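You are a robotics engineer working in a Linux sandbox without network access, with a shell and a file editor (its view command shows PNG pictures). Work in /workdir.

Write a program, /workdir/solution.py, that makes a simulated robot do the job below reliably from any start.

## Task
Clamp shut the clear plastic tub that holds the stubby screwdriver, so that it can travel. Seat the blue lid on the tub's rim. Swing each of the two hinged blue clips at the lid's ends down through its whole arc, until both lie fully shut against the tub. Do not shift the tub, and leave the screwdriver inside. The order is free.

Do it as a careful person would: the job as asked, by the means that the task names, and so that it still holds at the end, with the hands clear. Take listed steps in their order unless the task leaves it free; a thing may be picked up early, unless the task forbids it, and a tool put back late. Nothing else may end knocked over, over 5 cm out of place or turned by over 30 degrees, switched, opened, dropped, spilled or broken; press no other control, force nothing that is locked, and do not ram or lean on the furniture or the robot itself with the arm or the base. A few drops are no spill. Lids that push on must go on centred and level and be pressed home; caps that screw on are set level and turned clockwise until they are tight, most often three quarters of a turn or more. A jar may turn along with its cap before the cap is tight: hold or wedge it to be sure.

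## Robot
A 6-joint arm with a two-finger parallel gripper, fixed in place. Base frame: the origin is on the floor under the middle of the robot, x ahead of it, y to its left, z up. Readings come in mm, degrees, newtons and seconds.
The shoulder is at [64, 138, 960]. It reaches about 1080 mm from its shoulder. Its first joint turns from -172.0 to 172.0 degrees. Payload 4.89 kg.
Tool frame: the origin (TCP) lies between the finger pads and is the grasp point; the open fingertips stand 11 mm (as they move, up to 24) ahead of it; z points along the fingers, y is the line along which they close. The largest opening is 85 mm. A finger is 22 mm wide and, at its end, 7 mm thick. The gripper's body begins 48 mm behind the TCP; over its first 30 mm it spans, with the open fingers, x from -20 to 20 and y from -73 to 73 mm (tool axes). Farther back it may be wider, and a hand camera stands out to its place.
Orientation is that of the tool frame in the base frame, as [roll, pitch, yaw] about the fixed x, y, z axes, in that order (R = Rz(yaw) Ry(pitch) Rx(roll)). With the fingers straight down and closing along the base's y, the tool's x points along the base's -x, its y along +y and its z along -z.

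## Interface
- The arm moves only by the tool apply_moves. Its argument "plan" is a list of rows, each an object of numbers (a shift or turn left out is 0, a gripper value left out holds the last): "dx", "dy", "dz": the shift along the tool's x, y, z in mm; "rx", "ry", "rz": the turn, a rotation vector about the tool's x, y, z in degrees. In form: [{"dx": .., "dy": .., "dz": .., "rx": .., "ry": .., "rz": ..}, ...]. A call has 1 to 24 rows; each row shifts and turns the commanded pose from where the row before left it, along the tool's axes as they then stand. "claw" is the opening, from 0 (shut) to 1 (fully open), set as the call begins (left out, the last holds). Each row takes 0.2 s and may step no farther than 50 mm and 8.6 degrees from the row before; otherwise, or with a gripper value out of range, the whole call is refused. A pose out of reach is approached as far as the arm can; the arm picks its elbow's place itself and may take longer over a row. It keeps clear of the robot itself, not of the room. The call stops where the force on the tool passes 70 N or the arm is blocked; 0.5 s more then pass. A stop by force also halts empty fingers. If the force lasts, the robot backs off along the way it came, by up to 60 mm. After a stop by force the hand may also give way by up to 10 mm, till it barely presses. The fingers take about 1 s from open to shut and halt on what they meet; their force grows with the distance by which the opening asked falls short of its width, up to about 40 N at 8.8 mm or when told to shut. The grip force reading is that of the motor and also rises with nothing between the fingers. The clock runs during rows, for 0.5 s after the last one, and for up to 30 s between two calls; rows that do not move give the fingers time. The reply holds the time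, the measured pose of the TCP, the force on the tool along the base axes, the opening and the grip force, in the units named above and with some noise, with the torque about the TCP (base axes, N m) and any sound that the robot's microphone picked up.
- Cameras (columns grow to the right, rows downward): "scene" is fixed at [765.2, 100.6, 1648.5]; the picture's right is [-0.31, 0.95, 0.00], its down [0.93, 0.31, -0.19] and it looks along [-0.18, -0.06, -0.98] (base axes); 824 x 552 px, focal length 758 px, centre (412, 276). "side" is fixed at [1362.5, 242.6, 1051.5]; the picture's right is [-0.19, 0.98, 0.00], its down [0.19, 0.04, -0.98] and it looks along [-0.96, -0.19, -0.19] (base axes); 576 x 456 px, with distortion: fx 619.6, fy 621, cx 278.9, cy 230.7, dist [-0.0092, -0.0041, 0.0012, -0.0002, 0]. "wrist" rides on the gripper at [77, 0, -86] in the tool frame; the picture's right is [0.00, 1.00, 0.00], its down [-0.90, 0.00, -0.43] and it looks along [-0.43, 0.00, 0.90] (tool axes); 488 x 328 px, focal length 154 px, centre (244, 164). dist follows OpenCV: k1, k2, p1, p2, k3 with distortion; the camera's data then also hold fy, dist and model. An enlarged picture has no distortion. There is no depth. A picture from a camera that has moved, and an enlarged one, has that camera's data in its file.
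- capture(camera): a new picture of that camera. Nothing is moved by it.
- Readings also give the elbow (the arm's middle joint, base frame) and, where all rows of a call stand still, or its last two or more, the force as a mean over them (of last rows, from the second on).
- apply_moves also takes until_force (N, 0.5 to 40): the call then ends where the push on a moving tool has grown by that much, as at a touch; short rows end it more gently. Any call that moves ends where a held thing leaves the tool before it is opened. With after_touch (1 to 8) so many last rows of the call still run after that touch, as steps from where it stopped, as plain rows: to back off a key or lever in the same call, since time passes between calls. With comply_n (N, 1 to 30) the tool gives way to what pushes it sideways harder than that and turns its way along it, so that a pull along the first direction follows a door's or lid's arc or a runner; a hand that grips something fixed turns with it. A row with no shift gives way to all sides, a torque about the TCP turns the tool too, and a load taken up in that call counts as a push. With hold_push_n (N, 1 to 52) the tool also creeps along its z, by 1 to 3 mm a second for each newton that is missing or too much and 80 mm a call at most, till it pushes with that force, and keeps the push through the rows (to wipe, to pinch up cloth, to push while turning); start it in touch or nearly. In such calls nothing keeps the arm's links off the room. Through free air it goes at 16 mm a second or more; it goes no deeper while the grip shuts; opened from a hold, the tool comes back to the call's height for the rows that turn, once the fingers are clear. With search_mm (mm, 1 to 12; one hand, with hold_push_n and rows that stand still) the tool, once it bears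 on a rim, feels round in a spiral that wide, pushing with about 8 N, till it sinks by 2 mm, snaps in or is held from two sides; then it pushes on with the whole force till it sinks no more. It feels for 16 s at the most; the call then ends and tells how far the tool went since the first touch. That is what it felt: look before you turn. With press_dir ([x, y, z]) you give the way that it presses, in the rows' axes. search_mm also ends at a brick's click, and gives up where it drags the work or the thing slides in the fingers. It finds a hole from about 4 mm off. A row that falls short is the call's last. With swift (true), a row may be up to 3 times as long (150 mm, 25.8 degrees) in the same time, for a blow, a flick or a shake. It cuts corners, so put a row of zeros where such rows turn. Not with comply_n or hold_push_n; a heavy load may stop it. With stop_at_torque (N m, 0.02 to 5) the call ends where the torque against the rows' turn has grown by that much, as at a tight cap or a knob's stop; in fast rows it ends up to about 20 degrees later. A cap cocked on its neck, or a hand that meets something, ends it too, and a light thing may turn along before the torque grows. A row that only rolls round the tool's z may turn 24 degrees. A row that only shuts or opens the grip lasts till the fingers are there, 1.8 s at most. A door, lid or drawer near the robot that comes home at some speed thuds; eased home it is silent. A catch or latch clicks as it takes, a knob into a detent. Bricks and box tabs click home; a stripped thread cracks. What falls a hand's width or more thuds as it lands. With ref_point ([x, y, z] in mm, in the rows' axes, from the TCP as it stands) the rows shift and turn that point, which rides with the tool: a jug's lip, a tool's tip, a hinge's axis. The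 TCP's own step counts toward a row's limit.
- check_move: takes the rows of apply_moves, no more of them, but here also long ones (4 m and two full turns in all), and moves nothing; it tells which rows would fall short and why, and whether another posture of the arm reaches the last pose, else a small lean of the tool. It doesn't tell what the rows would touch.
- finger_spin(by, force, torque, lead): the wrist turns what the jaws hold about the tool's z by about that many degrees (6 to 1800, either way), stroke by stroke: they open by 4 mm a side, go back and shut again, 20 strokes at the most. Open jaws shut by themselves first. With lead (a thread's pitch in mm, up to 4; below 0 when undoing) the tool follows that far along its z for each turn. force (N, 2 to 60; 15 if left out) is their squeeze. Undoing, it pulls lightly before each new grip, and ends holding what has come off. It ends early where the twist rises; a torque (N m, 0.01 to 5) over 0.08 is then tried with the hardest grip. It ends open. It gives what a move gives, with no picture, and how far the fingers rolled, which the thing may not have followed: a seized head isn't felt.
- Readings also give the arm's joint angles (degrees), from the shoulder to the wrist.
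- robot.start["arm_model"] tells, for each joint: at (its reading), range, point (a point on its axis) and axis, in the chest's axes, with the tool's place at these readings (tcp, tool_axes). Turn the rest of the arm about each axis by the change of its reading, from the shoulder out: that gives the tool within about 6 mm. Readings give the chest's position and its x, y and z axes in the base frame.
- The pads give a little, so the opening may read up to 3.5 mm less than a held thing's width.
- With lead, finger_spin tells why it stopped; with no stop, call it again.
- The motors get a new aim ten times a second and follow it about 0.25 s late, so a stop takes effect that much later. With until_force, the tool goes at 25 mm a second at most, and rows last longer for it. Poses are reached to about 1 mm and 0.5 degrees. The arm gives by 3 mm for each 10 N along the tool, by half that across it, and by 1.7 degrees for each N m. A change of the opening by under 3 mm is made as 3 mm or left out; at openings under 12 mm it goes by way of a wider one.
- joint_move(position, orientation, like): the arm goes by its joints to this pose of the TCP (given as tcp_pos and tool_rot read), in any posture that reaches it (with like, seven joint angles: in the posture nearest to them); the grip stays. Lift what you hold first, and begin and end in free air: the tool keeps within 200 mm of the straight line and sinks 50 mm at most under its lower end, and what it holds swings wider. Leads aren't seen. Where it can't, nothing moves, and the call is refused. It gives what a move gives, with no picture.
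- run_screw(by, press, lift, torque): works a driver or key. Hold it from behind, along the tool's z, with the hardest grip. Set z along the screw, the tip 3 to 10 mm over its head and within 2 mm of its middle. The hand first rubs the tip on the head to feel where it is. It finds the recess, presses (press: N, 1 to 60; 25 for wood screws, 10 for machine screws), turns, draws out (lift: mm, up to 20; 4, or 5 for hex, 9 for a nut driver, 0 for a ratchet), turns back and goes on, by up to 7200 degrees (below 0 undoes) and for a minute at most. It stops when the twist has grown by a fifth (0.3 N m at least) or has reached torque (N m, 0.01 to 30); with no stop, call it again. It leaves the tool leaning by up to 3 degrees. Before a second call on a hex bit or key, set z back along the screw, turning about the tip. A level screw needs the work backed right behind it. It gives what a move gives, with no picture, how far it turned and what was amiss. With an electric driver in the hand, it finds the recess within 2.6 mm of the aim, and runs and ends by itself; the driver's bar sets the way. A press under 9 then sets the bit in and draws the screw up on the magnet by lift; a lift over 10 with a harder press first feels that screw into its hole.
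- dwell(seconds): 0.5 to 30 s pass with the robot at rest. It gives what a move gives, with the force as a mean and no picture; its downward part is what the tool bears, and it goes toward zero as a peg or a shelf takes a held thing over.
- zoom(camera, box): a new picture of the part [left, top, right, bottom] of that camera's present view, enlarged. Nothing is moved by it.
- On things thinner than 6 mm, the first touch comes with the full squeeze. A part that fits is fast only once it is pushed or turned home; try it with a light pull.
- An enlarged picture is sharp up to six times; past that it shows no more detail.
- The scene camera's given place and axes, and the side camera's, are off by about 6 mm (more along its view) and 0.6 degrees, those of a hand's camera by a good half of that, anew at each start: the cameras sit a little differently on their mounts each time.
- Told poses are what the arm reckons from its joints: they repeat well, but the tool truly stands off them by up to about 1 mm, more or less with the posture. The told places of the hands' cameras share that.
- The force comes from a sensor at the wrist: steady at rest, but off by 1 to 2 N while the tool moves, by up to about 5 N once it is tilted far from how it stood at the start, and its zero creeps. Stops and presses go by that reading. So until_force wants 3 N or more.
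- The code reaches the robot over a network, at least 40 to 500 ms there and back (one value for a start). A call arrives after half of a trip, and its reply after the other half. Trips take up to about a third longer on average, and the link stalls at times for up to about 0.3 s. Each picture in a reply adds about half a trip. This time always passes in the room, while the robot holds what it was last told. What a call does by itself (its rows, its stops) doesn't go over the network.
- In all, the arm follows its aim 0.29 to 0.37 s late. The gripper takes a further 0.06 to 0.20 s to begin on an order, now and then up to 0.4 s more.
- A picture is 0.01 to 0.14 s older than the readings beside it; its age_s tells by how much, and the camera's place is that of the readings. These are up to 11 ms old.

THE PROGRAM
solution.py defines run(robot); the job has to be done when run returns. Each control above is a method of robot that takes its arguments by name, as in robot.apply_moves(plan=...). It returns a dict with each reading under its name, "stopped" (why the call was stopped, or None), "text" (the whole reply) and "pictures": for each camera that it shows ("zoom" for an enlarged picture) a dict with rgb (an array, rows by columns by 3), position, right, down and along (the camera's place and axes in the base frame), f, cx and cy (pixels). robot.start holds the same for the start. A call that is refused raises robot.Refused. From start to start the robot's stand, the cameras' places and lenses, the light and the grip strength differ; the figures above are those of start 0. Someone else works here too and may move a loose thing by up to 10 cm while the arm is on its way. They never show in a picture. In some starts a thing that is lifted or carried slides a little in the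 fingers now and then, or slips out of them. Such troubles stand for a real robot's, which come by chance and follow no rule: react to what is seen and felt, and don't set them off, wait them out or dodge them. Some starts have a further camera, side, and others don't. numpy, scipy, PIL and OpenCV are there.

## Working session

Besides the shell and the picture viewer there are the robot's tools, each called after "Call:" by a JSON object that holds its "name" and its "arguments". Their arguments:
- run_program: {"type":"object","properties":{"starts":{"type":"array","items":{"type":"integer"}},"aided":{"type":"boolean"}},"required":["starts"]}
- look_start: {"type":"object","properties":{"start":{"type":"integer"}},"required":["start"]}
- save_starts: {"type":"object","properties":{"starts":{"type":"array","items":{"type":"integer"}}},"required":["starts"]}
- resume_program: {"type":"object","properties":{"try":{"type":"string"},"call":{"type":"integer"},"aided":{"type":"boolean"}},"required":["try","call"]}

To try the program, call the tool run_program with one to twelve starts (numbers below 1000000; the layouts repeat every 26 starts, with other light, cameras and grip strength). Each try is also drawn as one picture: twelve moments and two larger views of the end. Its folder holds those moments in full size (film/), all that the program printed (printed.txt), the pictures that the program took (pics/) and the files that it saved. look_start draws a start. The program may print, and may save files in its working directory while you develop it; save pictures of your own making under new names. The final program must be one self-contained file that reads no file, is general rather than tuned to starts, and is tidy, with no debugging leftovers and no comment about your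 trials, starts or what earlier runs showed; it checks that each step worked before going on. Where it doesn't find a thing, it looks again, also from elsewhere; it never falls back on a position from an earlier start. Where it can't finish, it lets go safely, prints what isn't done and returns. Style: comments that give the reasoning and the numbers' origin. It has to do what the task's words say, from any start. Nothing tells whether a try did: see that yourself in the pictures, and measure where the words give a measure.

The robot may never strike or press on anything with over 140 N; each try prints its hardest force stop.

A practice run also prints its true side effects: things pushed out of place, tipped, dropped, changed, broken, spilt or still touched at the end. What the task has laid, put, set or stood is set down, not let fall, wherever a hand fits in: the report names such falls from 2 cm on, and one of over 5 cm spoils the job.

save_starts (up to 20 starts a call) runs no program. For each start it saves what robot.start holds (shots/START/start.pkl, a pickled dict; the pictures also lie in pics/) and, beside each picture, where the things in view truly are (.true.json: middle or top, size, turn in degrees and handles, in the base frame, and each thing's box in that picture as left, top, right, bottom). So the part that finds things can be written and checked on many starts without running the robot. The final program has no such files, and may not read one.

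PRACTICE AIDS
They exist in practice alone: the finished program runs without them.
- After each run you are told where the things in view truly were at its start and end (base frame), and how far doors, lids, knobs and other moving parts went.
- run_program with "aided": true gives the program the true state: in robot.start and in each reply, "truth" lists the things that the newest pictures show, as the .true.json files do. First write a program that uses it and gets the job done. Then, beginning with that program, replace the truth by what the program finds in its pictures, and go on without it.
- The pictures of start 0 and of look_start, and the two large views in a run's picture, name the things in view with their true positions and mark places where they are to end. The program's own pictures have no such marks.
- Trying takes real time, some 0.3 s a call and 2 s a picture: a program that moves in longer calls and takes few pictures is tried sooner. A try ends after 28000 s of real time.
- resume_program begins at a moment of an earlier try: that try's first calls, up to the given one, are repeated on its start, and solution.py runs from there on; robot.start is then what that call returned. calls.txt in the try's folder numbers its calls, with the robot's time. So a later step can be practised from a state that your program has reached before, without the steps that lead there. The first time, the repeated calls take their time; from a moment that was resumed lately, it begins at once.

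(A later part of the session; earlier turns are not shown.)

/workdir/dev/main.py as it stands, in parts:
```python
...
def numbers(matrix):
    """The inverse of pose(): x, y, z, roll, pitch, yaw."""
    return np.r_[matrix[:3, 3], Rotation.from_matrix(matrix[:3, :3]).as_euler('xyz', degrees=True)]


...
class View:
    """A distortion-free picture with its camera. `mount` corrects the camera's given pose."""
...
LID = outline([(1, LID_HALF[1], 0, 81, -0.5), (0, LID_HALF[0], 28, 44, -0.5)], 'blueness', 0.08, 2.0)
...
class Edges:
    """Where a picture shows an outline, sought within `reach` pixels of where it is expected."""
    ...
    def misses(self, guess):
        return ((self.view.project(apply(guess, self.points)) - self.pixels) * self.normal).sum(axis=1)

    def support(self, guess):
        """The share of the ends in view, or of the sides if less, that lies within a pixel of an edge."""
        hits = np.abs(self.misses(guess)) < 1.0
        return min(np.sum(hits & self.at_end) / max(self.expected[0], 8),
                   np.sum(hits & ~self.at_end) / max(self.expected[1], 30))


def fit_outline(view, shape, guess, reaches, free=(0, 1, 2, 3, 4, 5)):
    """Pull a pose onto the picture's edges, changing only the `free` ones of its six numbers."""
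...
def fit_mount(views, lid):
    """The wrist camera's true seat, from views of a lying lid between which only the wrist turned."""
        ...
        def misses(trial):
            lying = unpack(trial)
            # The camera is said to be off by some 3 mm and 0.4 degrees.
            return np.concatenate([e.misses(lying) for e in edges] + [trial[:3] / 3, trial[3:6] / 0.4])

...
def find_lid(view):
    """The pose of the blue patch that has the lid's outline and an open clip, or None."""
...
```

View /tmp/m.png

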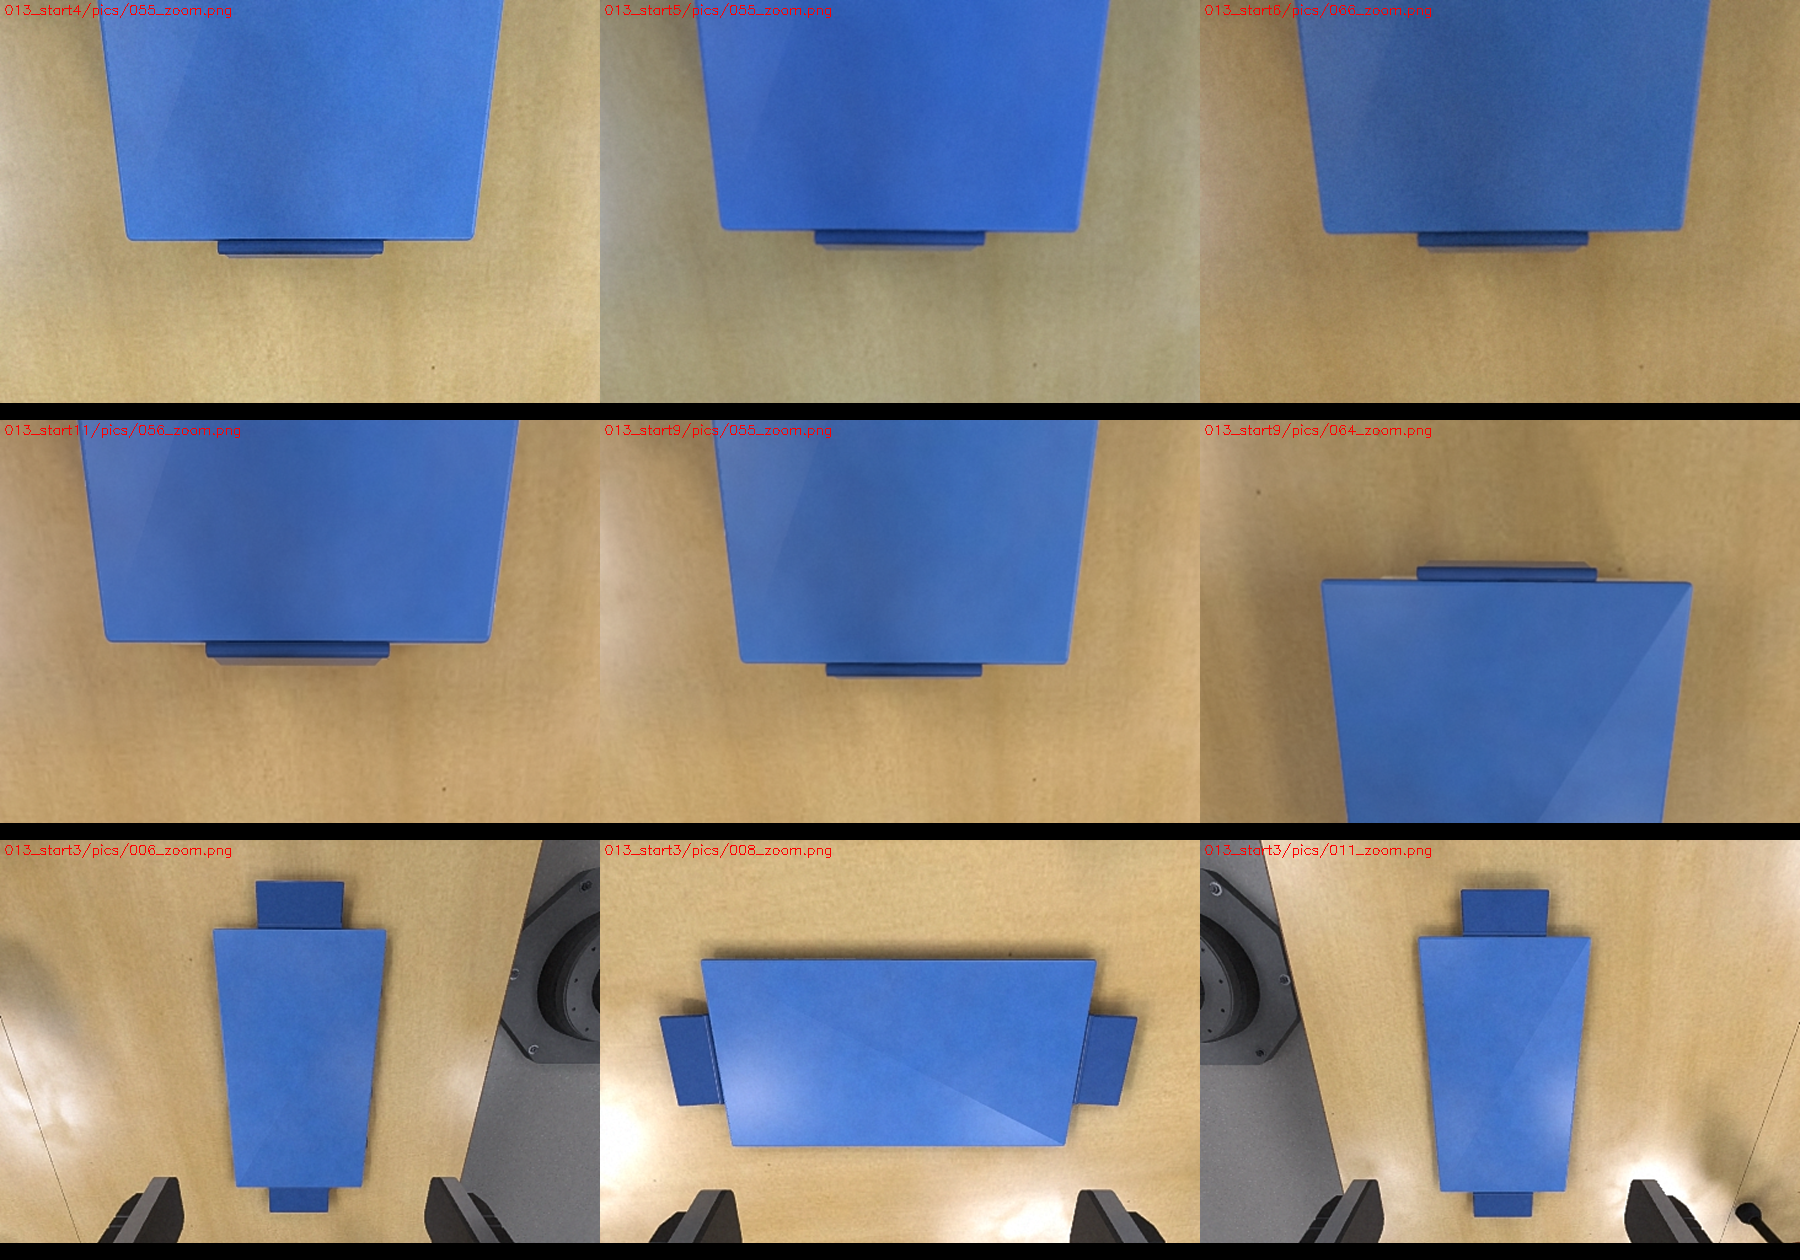

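```bash
cd /workdir; grep -h fit_mount runs/013_start*/trace.txt; for s in 6 7 11; do echo "== $s"; cut -c1-170 runs/013_start$s/trace.txt | head -110 | grep -v -E "^fit_outline.* 0\.[0-5][0-9]$" ; done | head -260
```

```text
fit_mount [ 1.2 -2.2 -0.4  0.  -0.1 -0. ] [739.8  99.6 770.    0.    0.   90.1] 1.00
fit_mount [-1.5  3.5  0.6 -0.   0.2  0.1] [740.8  49.2 772.2   0.    0.   90. ] 1.00
fit_mount [ 2.5 -1.5 -0.7 -0.1  0.1  0. ] [740.2  -0.8 772.7   0.    0.   90.1] 1.00
fit_mount [-2.  -6.2 -0.8 -0.7  0.3  0.1] [739.7  -0.8 763.3   0.    0.   89.8] 0.62
fit_mount [-2.4 -5.1 -0.6 -0.5  0.3  0.1] [739.7  -0.9 763.2   0.    0.   89.9] 1.00
fit_mount [-1.5 -1.1 -0.6  0.  -0.   0. ] [741.  100.4 765.4   0.    0.   90. ] 1.00
fit_mount [-2.5 -0.2 -0.  -0.1  0.1  0.1] [739.8  49.1 766.4   0.    0.   90.1] 1.00
fit_mount [-1.5  1.1  0.3 -0.3 -0.1 -0. ] [740.7  -0.6 765.6   0.    0.   89.7] 1.00
fit_mount [ 2.2 -2.5 -0.5  0.   0.1  0. ] [740.5 100.4 760.8   0.    0.   89.8] 1.00
fit_mount [-3.6 -2.5 -0.3 -0.1 -0.1 -0. ] [739.1  50.2 760.1   0.    0.   90.2] 1.00
fit_mount [ 0.3 -5.2 -0.8 -0.5  0.   0. ] [739.    0.3 759.4   0.    0.   90.1] 1.00
== 6
fit_outline [742.3 -15.1 758.6   0.9   0.5  90.3] 1.00
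   move 6.3 [742.4 -14.8 998.5  -0.2   0.   89.9] F [-0.5, -0.4, -0.4] 85.0  
fit_outline [738.9  -3.2 765.6   0.5   0.3  89.7] 1.00
   move 9.1 [738.3  -2.5 890.7   0.    0.   89.9] F [-0.1, -0.8, 0.0] 85.0  
fit_outline [738.9  -3.  765.2   0.1   0.   89.8] 1.00
   move 14.3 [738.2  -2.6 891.   -0.1  -0.1   0.2] F [-0.6, -0.9, 0.5] 85.0  
   move 19.7 [739.   -3.1 891.5  -0.2  -0.1 -90.2] F [-0.3, -0.5, -0.1] 85.0  
fit_mount [-1.5  1.1  0.3 -0.3 -0.1 -0. ] [740.7  -0.6 765.6   0.    0.   89.7] 1.00
is_seated False
find_tub [770.7 233.4 818.6   0.    0.  -90. ]
   move 23.9 [770.3 181.6 923.6  -0.2  -0.2 -90.1] F [-0.3, -1.4, -0.4] 85.0  
find_tub [772.7 247.4 818.6   0.    0.  -90. ]
fit_outline [771.4 249.2 818.6   0.    0.  -90.3] 1.00
locate_tub [771.4 249.2 818.6   0.    0.  -90.3]
   move 28.3 [740.6 -98.4 882.8   0.    0.3 -90.2] F [-0.3, -0.4, 0.0] 59.1  
   move 32.2 [740.7 -97.8 816.9   0.    0.3 -90.1] F [0.1, -0.4, 0.2] 59.1  
fit_outline [741.2   0.  765.1   0.1  -0.4 -90.3] 1.00
   move 37.0 [740.6 -97.8 786.8  -0.2  -0.1 -90.1] F [-0.1, -0.6, 0.1] 59.1  
   move 39.4 [740.7 -98.  779.2   0.1  -0.3 -90.1] F [-0.6, -0.5, 1.0] 59.1 stopped in row 7: the force on the tool changed by as much a 
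   move 40.9 [740.8 -97.9 784.4   0.2  -0.4 -90.2] F [0.0, 0.0, 0.0] 59.1  
fit_outline [741.1   0.2 765.1   0.1  -0.3 -90.3] 1.00
feel_bench [741.1   0.2 766.7   0.1  -0.3 -90.3]
   move 42.9 [740.1 -97.4 783.2  -0.2  -0.1 -90.1] F [0.0, -0.5, 0.2] 59.1  
   move 45.4 [740.1 -97.4 783.3  -0.2  -0.1 -90.1] F [0.0, -0.5, 0.1] 44.1  
fit_outline [741.3   0.2 766.8  -0.1  -0.3 -90.2] 1.00
pick_lid [741.3   0.2 766.8  -0.1  -0.3 -90.2]
   move 48.9 [740.4 -97.6 867.2   0.1   0.2 -90.1] F [-0.2, -0.6, -1.5] 44.1  
fit_outline [741.6   0.5 848.2   0.4  -1.7 -90.1] 1.00
   move 54.6 [770.7 150.2 866.9  -0.2   2.2 -90.2] F [-0.4, -0.6, 0.2] 44.1  
fit_outline [772.  248.2 851.3   0.2   0.3 -90.2] 0.98
   move 57.1 [770.7 151.3 854.6  -0.2   0.8 -90.2] F [0.0, -0.8, 0.5] 44.1  
fit_outline [771.9 249.4 836.7   0.2  -1.1 -90.3] 0.98
   move 59.4 [770.8 151.4 849.9  -0.2   0.8 -90.2] F [-0.4, -1.1, 0.1] 44.1  
fit_outline [771.7 249.2 831.8   0.1  -1.1 -90.3] 0.98
   move 63.0 [770.8 151.1 843.   -0.2   0.9 -90.2] F [-0.6, -0.5, 1.3] 44.1 stopped in row 10: the force on the tool changed by as much  
fit_outline [771.9 249.2 826.6   0.2   0.1 -90.3] 1.00
is_seated False
   move 65.4 [769.9 151.5 855.1  -0.7  -0.3 -90.2] F [-0.1, -0.7, -1.0] 44.1  
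fit_outline [770.9 249.1 835.1  -0.3  -2.3 -90.3] 0.98
   move 67.7 [769.8 151.5 850.1  -0.6   0.9 -90.2] F [-0.8, -0.6, -0.2] 44.1  
fit_outline [771.1 249.3 832.1  -0.3  -1.1 -90.3] 0.98
   move 71.7 [770.3 151.4 839.2  -0.4   0.9 -90.2] F [-0.3, -0.3, 0.9] 44.1 stopped in row 10: the force on the tool changed by as much  
fit_outline [771.4 249.2 822.7   0.1  -0.1 -90.3] 1.00
is_seated True
   move 74.1 [770.3 151.3 839.2  -0.4   0.9 -90.2] F [-0.2, -0.2, 0.0] 59.8  ['heard: snap']
   move 76.0 [769.7 151.4 915.3  -0.4   0.9 -90.2] F [-0.3, -1.2, -0.5] 59.8  
seat_lid [771.4 249.2 823.2   0.    0.  -90.3]
   move 78.2 [771.6 249.3 947.9  -0.1   0.2 -90.7] F [-0.2, -0.8, 0.3] 84.7  
fit_outline [771.2 248.5 822.9  -0.3   0.1  89.7] 1.00
is_seated True
   move 81.5 [772.1 249.1 859.    0.    0.1 -90.7] F [0.1, -0.2, 0.2] 0.0  
   move 85.2 [772.  249.1 847.1   0.2   0.1 -90.6] F [0.4, -1.3, 1.3] 0.0 stopped in row 14: the force on the tool changed by as much  
   move 86.7 [771.6 248.2 871.5   0.1   0.1 -90.1] F [0.0, -0.3, -0.6] 0.0  
   move 88.8 [770.4 144.8 872.    0.1   0.1 -90.1] F [-0.6, -0.6, 0.4] 0.0  
   move 90.6 [770.4 145.3 852.1   0.1   0.1 -90.1] F [-0.5, -0.4, -0.4] 0.0  
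   move 95.7 [770.5 148.4 829.1  -0.1  -0.3 -90.1] F [-0.5, -0.7, 0.2] 0.0  ['heard: click']
   move 97.2 [770.8 140.6 829.1  -0.1  -0.3 -90.1] F [0.0, -0.7, -0.5] 0.0  
   move 98.8 [770.8 140.7 874.1  -0.1  -0.3 -90.1] F [0.2, -0.3, -0.2] 0.0  
   move 100.6 [770.5  71.4 892.7   0.1   0.3 -90.4] F [0.5, -0.7, -1.2] 80.5  
fit_outline [771.9 249.  823.2   0.    0.  -90. ] 0.60
attempt SETBACK the lid is no longer where it was seated
   move 102.9 [770.5  71.7 892.7   0.1   0.3 -90.4] F [0.1, -0.6, -1.0] 59.8  
   move 104.4 [770.5  71.7 915.    0.1   0.3 -90.4] F [0.0, -0.1, -0.6] 59.8  
   move 108.2 [ 770.6   71.8 1000.3    0.1    0.3  -90.4] F [-0.5, -1.0, 0.0] 59.8  
   move 113.8 [ 669.8  118.4 1001.     0.1    0.1    9.8] F [-0.1, -1.0, -0.1] 85.0  
fit_outline [775.2 250.7 819.1  -1.3  -2.   90.9] 0.75
fit_outline [775.2 250.7 819.1  -1.3  -2.   90.9] 0.75
fit_outline [770.1 250.4 817.4 -62.2 -18.6  99.7] 0.62
   move 121.3 [ 520.9  437.8 1000.9    0.2    0.4   39.9] F [-0.4, -0.9, -0.4] 85.0  
fit_outline [772.2 236.7 806.9   0.    0.6  90.5] 1.00
   move 126.0 [ 646.3  337.1 1023.7    0.1    0.3  -25.1] F [-0.8, -0.3, 0.2] 85.0  
   move 129.7 [ 772.4  235.7 1047.7    0.1    0.1  -90.5] F [-0.2, -0.4, -0.1] 85.0  
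fit_outline [771.3 247.8 822.9  -0.6  -0.2  90. ] 1.00
   move 132.6 [771.  247.7 948.5   0.1   0.1 -90.4] F [-0.1, -0.6, 0.7] 85.0  
fit_outline [771.1 248.3 823.1   0.    0.1  90. ] 1.00
is_seated True
   move 136.0 [771.3 247.4 859.1  -0.1  -0.2 -90.4] F [-0.1, -0.2, 0.2] 0.0  
   move 139.8 [771.4 247.7 846.8  -0.1  -0.2 -90.4] F [-0.3, -0.2, 1.7] 0.0 stopped in row 14: the force on the tool changed by as much  
   move 141.3 [770.6 248.2 871.9  -0.1  -0.2 -90.4] F [0.2, 0.0, -0.9] 0.0  
   move 143.4 [771.3 144.7 871.5   0.1   0.3 -89.9] F [-0.1, -0.5, 0.3] 0.0  
   move 145.1 [771.1 145.  851.5   0.1   0.3 -89.9] F [-0.4, -0.5, 0.4] 0.0  
== 7
fit_outline [746.1 101.2 753.1   0.8  -0.4  90.2] 1.00
   move 4.7 [745.7 101.5 992.5   0.1   0.1  90.1] F [-0.2, -0.1, 0.2] 85.3  
fit_outline [743.1 103.1 761.9   0.4  -0.2  89.9] 1.00
   move 7.1 [743.3 103.3 887.8   0.    0.1  90. ] F [0.3, 0.5, 0.3] 85.3  
fit_outline [743.1 102.8 761.6   0.   -0.3  89.8] 1.00
   move 11.9 [743.4 103.2 887.5  -0.2   0.1   0.2] F [0.1, 0.3, 0.0] 85.3  
   move 16.6 [743.4 103.1 887.7   0.1  -0.1 -89.8] F [-0.4, 0.6, -0.1] 85.3  
fit_mount [ 2.2 -2.5 -0.5  0.   0.1  0. ] [740.5 100.4 760.8   0.    0.   89.8] 1.00
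is_seated False
find_tub [774.5 350.4 813.8   0.    0.  -90. ]
   move 20.9 [774.8 298.2 919.3   0.   -0.1 -90.3] F [-0.2, -0.4, 0.1] 85.3  
find_tub [770.5 350.4 813.8   0.    0.  -90. ]
fit_outline [770.5 350.3 813.8   0.    0.  -90.1] 1.00
locate_tub [770.5 350.3 813.8   0.    0.  -90.1]
   move 25.1 [739.9   2.6 878.6   0.1   0.1 -90.3] F [-0.1, 0.4, 0.1] 59.2  
   move 28.7 [740.2   3.4 811.8   0.1   0.1 -90.3] F [0.1, 0.1, 0.7] 59.2  
fit_outline [740.6 100.7 760.7   0.4  -0.2 -90.1] 0.98
   move 33.1 [740.4   3.5 782.6   0.1   0.1 -90.3] F [0.2, 0.3, 0.5] 59.2  
   move 34.8 [740.6   3.5 778.9   0.    0.1 -90.3] F [-0.7, 0.4, 1.0] 59.2 stopped in row 4: the force on the tool changed by as much a 
   move 36.0 [740.3   3.5 783.1   0.1   0.1 -90.3] F [-0.3, 0.4, -0.5] 59.2  
fit_outline [740.5 100.6 760.5   0.2  -0.2 -90.1] 1.00
feel_bench [740.5 100.6 765.6   0.2  -0.2 -90.1]
   move 37.5 [739.7   2.7 782.5   0.1   0.1 -90.3] F [-0.3, 0.1, 0.0] 59.2  
   move 39.8 [739.7   2.8 782.7   0.4  -0.2 -90.3] F [-0.4, 0.2, 0.0] 44.0  
fit_outline [740.6 101.  765.9   0.1  -0.2 -90.2] 1.00
pick_lid [740.6 101.  765.9   0.1  -0.2 -90.2]
   move 42.9 [739.4   2.9 866.1   0.4  -0.3 -90.3] F [0.0, 0.5, -1.0] 44.0  
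fit_outline [739.9 100.9 846.3   0.2  -2.  -90.2] 1.00
follow SETBACK stopped in row 7: the held thing left the tool; the commanded pose is now the measured one
seat_lid SETBACK stopped in row 7: the held thing left the tool; the commanded pose is now the measured one
attempt SETBACK stopped in row 7: the held thing left the tool; the commanded pose is now the measured one
   move 47.6 [748.7  77.7 866.5   0.3   0.4 -90.3] F [-0.2, -0.2, -0.6] 60.1  
   move 48.9 [748.5  77.5 914.6   0.4   0.4 -90.3] F [-0.4, -0.1, -0.5] 60.1  
fit_outline [ 1603.3   479.4 -2531.8    19.5     1.6    86.8] 0.62
fit_outline [ 1606.8   482.2 -2544.3    19.4     2.8    86.5] 0.62
   move 52.9 [748.5  77.8 999.3   0.3   0.4 -90.3] F [-0.1, 0.1, -0.6] 60.1  
fit_outline [745.9 140.5 766.    0.   -0.1  89.7] 1.00
   move 54.9 [ 746.5  140.2 1005.    -0.1    0.   -90.3] F [0.0, 0.0, 0.2] 85.3  
fit_outline [746.  140.3 766.7   0.   -0.3  89.7] 1.00
   move 57.3 [746.3 140.1 891.7  -0.1   0.1 -90.3] F [-0.1, 0.3, 0.3] 85.3  
fit_outline [745.8 140.8 766.1  -0.1   0.   89.7] 1.00
is_seated False
   move 60.1 [770.1 298.8 923.1  -0.1   0.  -90.3] F [-0.3, -0.5, 0.0] 85.3  
find_tub [770.5 350.3 818.9   0.    0.  -90. ]
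fit_outline [770.8 350.3 818.9   0.    0.  -90.1] 0.89
locate_tub [770.8 350.3 818.9   0.    0.  -90.1]
   move 63.8 [745.5  43.  884.5   0.3   0.  -90.3] F [-0.3, 0.0, 0.0] 60.1  
   move 67.5 [745.2  43.3 816.7   0.3  -0.1 -90.3] F [0.0, -0.2, 0.8] 60.1  
fit_outline [745.6 141.2 765.8   0.2  -0.2 -90.3] 1.00
   move 71.3 [746.   43.3 782.8  -0.1  -0.4 -90.3] F [0.0, -0.2, 0.6] 60.1  
   move 73.5 [745.8  43.  782.5  -0.3  -0.1 -90.3] F [-0.1, 0.2, 0.2] 44.0  
fit_outline [746.2 141.6 765.7   0.1  -0.2 -90. ] 1.00
pick_lid [746.2 141.6 765.7   0.1  -0.2 -90. ]
   move 76.7 [745.4  42.7 866.   -0.6   0.1 -90.3] F [-0.2, -0.1, -0.5] 44.0  
fit_outline [745.8 141.2 846.8   0.   -1.7 -90. ] 0.98
   move 81.3 [770.4 251.  866.7  -0.6   1.7 -90.3] F [-0.2, -0.5, -0.2] 44.0  
fit_outline [770.7 349.7 850.1   0.1  -0.1 -90.1] 0.98
   move 83.2 [770.9 251.  853.6  -0.7   0.9 -90.3] F [0.1, 0.0, 0.2] 44.0  
fit_outline [771.1 349.7 835.8   0.   -0.9 -90.1] 0.98
   move 85.0 [771.  251.1 848.1  -0.7   0.9 -90.3] F [0.1, -0.2, 0.1] 44.0  
fit_outline [771.2 349.7 830.3   0.   -0.9 -90.1] 0.98
   move 88.4 [770.5 251.8 838.2  -0.5   1.  -90.3] F [0.0, -0.1, 1.7] 44.0  
fit_outline [771.  350.4 821.8   0.1  -0.  -90.1] 1.00
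is_seated True
   move 90.3 [770.4 251.6 837.3  -0.9   0.6 -90.3] F [0.1, 0.0, 0.3] 59.6  ['heard: snap']
   move 92.0 [770.7 252.  914.4  -0.8   0.6 -90.3] F [0.0, 0.1, -0.3] 59.6  
seat_lid [770.8 350.3 821.9   0.    0.  -90.1]
   move 94.0 [770.7 350.3 946.8  -0.2  -0.2 -90.3] F [0.0, -0.3, 0.2] 85.3  
fit_outline [770.8 349.8 821.6  -0.2   0.2  89.9] 1.00
is_seated True
   move 97.0 [771.  349.  858.3   0.    0.2 -90.3] F [0.3, 0.2, 0.9] 0.0  
   move 100.4 [771.1 349.4 846.6   0.1   0.2 -90.3] F [-0.1, 0.1, 1.5] 0.0 stopped in row 13: the force on the tool changed by as much  
   move 101.6 [770.3 350.1 870.6  -0.2  -0.2 -90.3] F [-0.1, -0.1, -0.2] 0.0  
   move 103.5 [771.  246.4 870.5   0.2  -0.2 -89.8] F [0.3, 0.1, -0.1] 0.0  
   move 104.9 [770.8 247.4 850.7  -0.2  -0.  -90.3] F [-0.1, 0.2, 0.4] 0.0  
   move 109.8 [770.9 249.5 828.   -0.2  -0.  -90.3] F [-0.1, -0.2, 0.4] 0.0  ['heard: click']
   move 111.0 [770.4 242.  828.1  -0.2   0.1 -90.3] F [-0.2, 0.3, 0.3] 0.0  
   move 112.3 [770.1 241.7 872.7  -0.    0.1 -89.8] F [0.0, 0.1, -0.3] 0.0  
   move 114.0 [770.4 172.8 892.    0.1  -0.1 -90.1] F [-0.5, 0.3, 0.2] 85.3  
fit_outline [771.3 349.8 821.9   0.    0.  -90.2] 0.73
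clip_angle -1.00
   move 117.7 [771.1 453.3 870.2   0.   -0.2 -90.1] F [-0.1, 0.1, 0.2] 0.0  
   move 119.2 [771.8 453.1 850.7   0.   -0.1 -90.1] F [-0.1, 0.0, 0.0] 0.0  
   move 124.0 [771.9 449.7 828.1   0.   -0.1 -90.1] F [-0.4, 0.1, 0.4] 0.0  ['heard: click']
   move 125.3 [771.9 457.4 828.    0.1  -0.1 -90.1] F [-0.3, -0.3, 0.5] 0.0  
   move 126.5 [771.9 457.4 872.5   0.1  -0.1 -90.1] F [0.0, 0.1, -0.2] 0.0  
   move 128.2 [771.2 373.9 892.3   0.2   0.2 -90.5] F [-0.3, 0.5, 0.0] 85.3  
fit_outline [770.6 349.4 821.9   0.    0.   89.7] 1.00
clip_angle -3.00
   move 130.5 [771.2 374.3 998.4   0.1   0.1 -90.5] F [0.1, -0.1, 0.0] 85.3  
attempt None
== 11
fit_outline [737.1  43.3 769.5   0.5   0.2  89.8] 1.00
fit_outline [1320.1  753.1  386.5   -0.7    2.7   88.3] 0.81
   move 5.4 [ 737.    43.3 1009.5    0.1    0.3   90. ] F [0.3, 0.2, -0.4] 85.3  
fit_outline [740.4  45.6 771.3   0.3  -0.   90. ] 1.00
   move 7.4 [740.   46.1 895.6  -0.1   0.1  89.9] F [0.1, -0.3, -0.3] 85.3  
fit_outline [740.   45.6 771.   -0.3  -0.1  90. ] 1.00
   move 11.9 [740.3  45.7 896.1  -0.    0.   -0.1] F [-0.1, -0.3, -0.2] 85.3  
   move 16.4 [740.1  45.4 896.2  -0.1  -0.1 -90. ] F [0.0, -0.5, -0.3] 85.3  
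fit_mount [-1.5  3.5  0.6 -0.   0.2  0.1] [740.8  49.2 772.2   0.    0.   90. ] 1.00
is_seated False
find_tub [768.8 293.2 825.2   0.    0.  -90. ]
   move 20.4 [768.5 241.5 930.7  -0.2  -0.1 -90. ] F [-0.2, -0.6, 0.0] 85.3  
find_tub [770.8 297.2 825.2   0.    0.  -90. ]
fit_outline [770.6 299.4 825.2   0.    0.  -90. ] 1.00
locate_tub [770.6 299.4 825.2   0.    0.  -90. ]
   move 24.1 [741.2 -48.1 889.6   0.    0.1 -90. ] F [-0.2, -0.1, -0.3] 59.2  
   move 27.7 [741.  -48.1 823.4   0.    0.1 -90. ] F [-0.1, -0.3, -0.2] 59.2  
fit_outline [740.3  49.7 772.1   0.2  -0.2 -90. ] 1.00
   move 31.7 [741.1 -48.4 793.7  -0.1   0.1 -90. ] F [-0.4, -0.1, -0.5] 59.2  
   move 34.4 [741.1 -47.9 779.5   0.3  -0.1 -90. ] F [-0.3, 0.1, 0.1] 59.2 stopped in row 10: the force on the tool changed by as much  
   move 35.7 [741.3 -47.9 784.4   0.4  -0.1 -90. ] F [-0.1, -0.3, -0.5] 59.2  
fit_outline [740.4  49.9 772.1   0.2  -0.2 -90. ] 1.00
feel_bench [740.4  49.9 767.1   0.2  -0.2 -90. ]
   move 37.1 [740.2 -47.6 783.6   0.4  -0.1 -90. ] F [-0.1, -0.6, -0.2] 59.2  
   move 39.3 [740.  -47.8 783.4   0.1  -0.2 -90. ] F [-0.2, -0.8, -0.4] 44.0  
fit_outline [740.4  49.8 767.    0.1  -0.2 -90. ] 1.00
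pick_lid [740.4  49.8 767.    0.1  -0.2 -90. ]
   move 42.1 [740.2 -47.4 867.4   0.1   0.1 -90. ] F [0.2, -0.5, -1.0] 44.0  
fit_outline [740.4  50.2 848.6   0.4  -1.6 -89.9] 1.00
   move 46.9 [770.4 201.3 866.9  -0.4   1.7 -90.1] F [-0.1, -0.5, -0.9] 44.0  
fit_outline [770.7 299.1 851.   -0.5  -0.1 -90. ] 1.00
   move 48.6 [769.6 202.8 854.    0.2   0.8 -90.1] F [-0.3, -0.9, -0.1] 44.0  
fit_outline [770.2 300.1 836.4   0.2  -1.  -90. ] 1.00
   move 50.1 [769.7 202.6 849.6   0.2   0.8 -90.1] F [-0.5, -0.5, -0.3] 44.0  
fit_outline [770.4 300.1 832.2   0.4  -1.  -90. ] 1.00
   move 53.4 [770.4 201.7 839.6  -0.2   0.7 -90.1] F [-0.2, -0.1, 1.3] 44.0 stopped in row 10: the force on the tool changed by as much  
fit_outline [770.9 299.2 823.   -0.3  -0.1 -90. ] 1.00
is_seated True
   move 55.1 [770.4 201.7 839.6  -0.2   0.6 -90.1] F [-0.1, -0.1, 0.4] 59.6  ['heard: snap']
   move 56.7 [770.4 200.7 914.8  -0.2   0.7 -90.1] F [-0.4, 0.1, 0.0] 59.6  
seat_lid [770.6 299.4 823.2   0.    0.  -90. ]
   move 58.7 [770.  299.1 947.7   0.    0.1 -89.6] F [0.0, -0.3, 0.0] 85.3  
fit_outline [771.  298.7 823.3  -0.2   0.2  90. ] 1.00
is_seated True
   move 61.3 [770.3 298.6 859.4  -0.2   0.1 -89.6] F [0.0, -0.2, -0.2] 0.0  
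   move 64.7 [770.1 298.7 846.9  -0.1   0.1 -90.1] F [0.1, -0.3, 2.1] 0.0 stopped in row 13: the force on the tool changed by as much  
   move 65.9 [771.3 299.1 871.9  -0.1   0.1 -89.6] F [-0.5, 0.0, -1.0] 0.0  
   move 67.7 [771.3 195.  871.9   0.1  -0.1 -90. ] F [0.4, -0.5, -0.1] 0.0  
   move 69.1 [771.  196.  851.8   0.   -0.1 -90. ] F [0.1, -0.3, 0.0] 0.0  
   move 73.9 [771.5 198.3 829.2   0.   -0.1 -90. ] F [0.1, 0.1, 0.3] 0.0  ['heard: click']
   move 75.1 [771.8 190.6 828.9   0.1  -0.  -90. ] F [-0.1, -0.5, -0.1] 0.0  
   move 76.3 [770.6 190.3 874.2   0.1  -0.  -90. ] F [0.4, -0.5, -0.1] 0.0  
   move 77.8 [771.4 121.7 892.8  -0.2   0.  -89.9] F [-0.7, -0.4, -0.9] 84.8  
attempt SETBACK the lid is no longer where it was seated
   move 79.4 [771.3 121.8 892.9  -0.2   0.  -89.9] F [-0.4, -0.6, -0.6] 60.1  
   move 80.6 [771.5 121.7 915.3  -0.2   0.  -89.9] F [-0.3, -0.6, -0.7] 60.1  
fit_outline [1321.4  754.6  384.2   -0.6    2.5   88.4] 0.81
fit_outline [1320.5  753.5  386.    -0.4    2.6   88.4] 0.81
fit_outline [1321.   754.2  384.8   -0.5    2.5   88.4] 0.81
fit_outline [1345.4  785.4  331.3  -60.4  -46.2  120.7] 0.75
   move 85.0 [ 771.2  121.8 1000.    -0.1    0.   -89.9] F [-0.1, -0.3, -0.3] 60.1  
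   move 89.8 [ 669.7  118.1 1000.1    0.    -0.1   10.1] F [-0.2, -0.8, -0.5] 84.8  
fit_outline [1319.7  752.7  387.3   -0.5    2.7   88.3] 0.81
fit_outline [1318.9  751.5  389.1   -0.4    2.8   88.3] 0.81
fit_outline [1319.5  752.3  387.8   -0.5    2.8   88.3] 0.81
fit_outline [772.5 299.8 822.5   0.2  -0.   90.1] 0.70
fit_outline [772.5 299.8 822.5   0.2  -0.   90.1] 0.70
fit_outline [772.5 299.8 822.5   0.2  -0.   90.1] 0.70
   move 97.1 [ 772.6  299.5 1061.9    0.1    0.   -90.2] F [0.2, -0.5, 0.4] 84.8  
fit_outline [771.3 297.8 823.1   0.3   0.   90. ] 1.00
   move 99.2 [771.4 297.2 948.2   0.1   0.  -90.1] F [0.3, -0.5, -0.4] 84.8  
fit_outline [771.2 298.2 823.1   0.    0.2  90. ] 1.00
is_seated True
   move 101.7 [771.4 298.5 859.4  -0.    0.  -89.8] F [-0.5, -0.6, -0.1] 0.0  
```

```bash
cd /workdir; cat > dev/load.py <<'EOF'
import json, cv2, numpy as np, sys
sys.path.insert(0,'/workdir/dev')
def pic(path):
    d=json.load(open(path.replace('.png','.json'))); d['rgb']=cv2.imread(path)[...,::-1].copy(); return d
EOF
cat > /tmp/c3.py <<'EOF'
import sys; sys.path.insert(0,'/workdir/dev')
from load import *; from main import *
np.set_printoptions(precision=2,suppress=True,linewidth=200)
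for s,names in ((3,['006','008','011']),(3,['023','026','028']),(4,['006','008','011']),(9,['006','008','011'])):
    P=[pic(f'/workdir/runs/013_start{s}/pics/{n}_zoom.png') for n in names]
    V=[View(p) for p in P]
    lid=find_lid(V[0])
    m,fit=fit_mount(V,lid)
    print(s,numbers(m),numbers(fit.pose),fit.support)
    for v,p in zip(V,P):
        e=Edges(v,LID,fit.pose,3); r=e.misses(fit.pose)
        f=fit_outline(v,LID,fit.pose,(3,3),free=(0,1,5))
        print('  age',p['age_s'],'f',p['f'],'rms',r.std().round(2),'max',abs(r).max().round(2),'sup',e.support(fit.pose),numbers(np.linalg.inv(fit.pose)@f.pose))
EOF
python3 /tmp/c3.py; for s in 10 12; do echo == $s; grep -B3 -A12 "^follow SETBACK" runs/013_start$s/trace.txt | cut -c1-130 | grep -v -E "^fit_outline.* 0\.[0-6][0-9]$" | grep -v -E "^(seat_lid|attempt)"; done
```

```text
3 [-2.03 -6.17 -0.76 -0.67  0.25  0.12] [739.73  -0.8  763.27   0.     0.    89.83] 0.625
  age 0.018 f 290.3 rms 0.2 max 0.74 sup 1.0 [-0.3   0.03  0.    0.    0.   -0.01]
  age 0.034 f 395.5 rms 0.14 max 0.34 sup 1.0 [ 0.01 -0.05  0.    0.    0.    0.01]
  age 0.023 f 290.3 rms 0.3 max 1.13 sup 0.625 [ 0.52  0.04  0.    0.    0.   -0.01]
3 [-1.64 -5.3  -0.6  -0.59  0.17  0.09] [739.89  -0.87 763.2    0.     0.    89.83] 0.0
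  age 0.045 f 397.6 rms 0.12 max 0.35 sup 1.0 [0.   0.   0.   0.   0.   0.01]
  age 0.044 f 288.6 rms 0.21 max 0.93 sup 1.0 [-0.    0.01  0.    0.    0.   -0.02]
== 10
   move 38.2 [739.4   2.1 782.4   0.   -0.1 -90.3] F [0.0, 0.4, 0.4] 43.9  
fit_outline [739.9 100.  766.   -0.1  -0.  -90. ] 1.00
pick_lid [739.9 100.  766.   -0.1  -0.  -90. ]
follow SETBACK stopped in row 9: the held thing left the tool; the commanded pose is now the measured one
   move 42.9 [739.9   2.  866.3  -0.1  -0.1 -90.3] F [0.6, 0.9, -0.1] 60.0  
   move 44.2 [740.    2.1 913.8   0.   -0.1 -90.3] F [-0.2, 0.4, 0.5] 60.0  
fit_outline [1267.8  826.7  655.    -1.4    3.2   89.1] 0.90
fit_outline [ 1174.6   280.6 -2365.8   -16.     13.7     0.2] 0.75
fit_outline [1267.7  826.5  655.2   -1.4    3.2   89.1] 0.90
== 12
   move 37.8 [740.9 -97.9 783.    0.1   0.2 -90. ] F [0.0, -0.3, 0.4] 44.0  
fit_outline [740.5  -0.4 766.6   0.   -0.2 -89.6] 1.00
pick_lid [740.5  -0.4 766.6   0.   -0.2 -89.6]
follow SETBACK stopped in row 7: the held thing left the tool; the commanded pose is now the measured one
   move 41.9 [740.6 -97.6 849.3   0.2   0.1 -90. ] F [0.2, -0.1, 0.1] 60.1  
   move 43.3 [740.4 -97.8 914.5   0.2   0.1 -90. ] F [-0.2, 0.2, 0.2] 60.1  
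fit_outline [731.7  -0.4 761.6   0.3  -0.9  88.3] 1.00
   move 45.6 [ 731.4   -0.4 1002.     0.2    0.1  -90. ] F [0.1, -0.4, -0.1] 85.3  
fit_outline [739.5  -4.3 766.8  -0.1  -0.   88.8] 1.00
   move 47.6 [739.   -4.3 891.4   0.2   0.1 -90. ] F [0.1, -0.1, 0.4] 84.8  
fit_outline [739.6  -4.4 766.7   0.1   0.2  88.8] 1.00
is_seated False
--
   move 63.2 [ 738.  -102.   782.7   -0.2   -0.2  -91.5] F [-0.2, -0.1, 0.2] 44.0  
fit_outline [739.7  -4.1 766.4  -0.1  -0.2 -91. ] 1.00
pick_lid [739.7  -4.1 766.4  -0.1  -0.2 -91. ]
follow SETBACK stopped in row 8: the held thing left the tool; the commanded pose is now the measured one
   move 67.5 [ 737.4 -102.   855.9   -0.1   -0.2  -91.5] F [-0.1, 0.1, -0.2] 59.6  
   move 68.8 [ 737.3 -101.9  914.3   -0.1   -0.2  -91.5] F [0.4, -0.2, -0.3] 59.6  
fit_outline [732.7  -3.8 761.3   0.5  -0.5  88.5] 1.00
   move 71.2 [ 732.2   -3.7 1001.    -0.1   -0.2  -91.5] F [0.4, -0.1, 0.1] 85.3  
fit_outline [740.7  -7.9 767.1   0.2   0.   89. ] 1.00
   move 73.2 [740.7  -8.1 892.1   0.    0.2 -91.5] F [-0.1, -0.1, 0.4] 85.3  
fit_outline [740.6  -7.6 766.8   0.2   0.1  89. ] 1.00
is_seated False
   move 76.0 [770.2 197.2 925.3  -0.    0.  -90.1] F [0.3, 0.0, -0.1] 85.3  
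numpy/_core/_methods.py:222: RuntimeWarning: Degrees of freedom <= 0 for slice
  ret = _var(a, axis=axis, dtype=dtype, out=out, ddof=ddof,
numpy/_core/_methods.py:180: RuntimeWarning: invalid value encountered in divide
  arrmean = um.true_divide(arrmean, div, out=arrmean,
numpy/_core/_methods.py:214: RuntimeWarning: invalid value encountered in scalar divide
  ret = ret.dtype.type(ret / rcount)
Traceback (most recent call last):
  File "/tmp/c3.py", line 13, in <module>
    print('  age',p['age_s'],'f',p['f'],'rms',r.std().round(2),'max',abs(r).max().round(2),'sup',e.support(fit.pose),numbers(np.linalg.inv(fit.pose)@f.pose))
                                                                     ~~~~~~~~~~^^
ValueError: zero-size array to reduction operation maximum which has no identity
```

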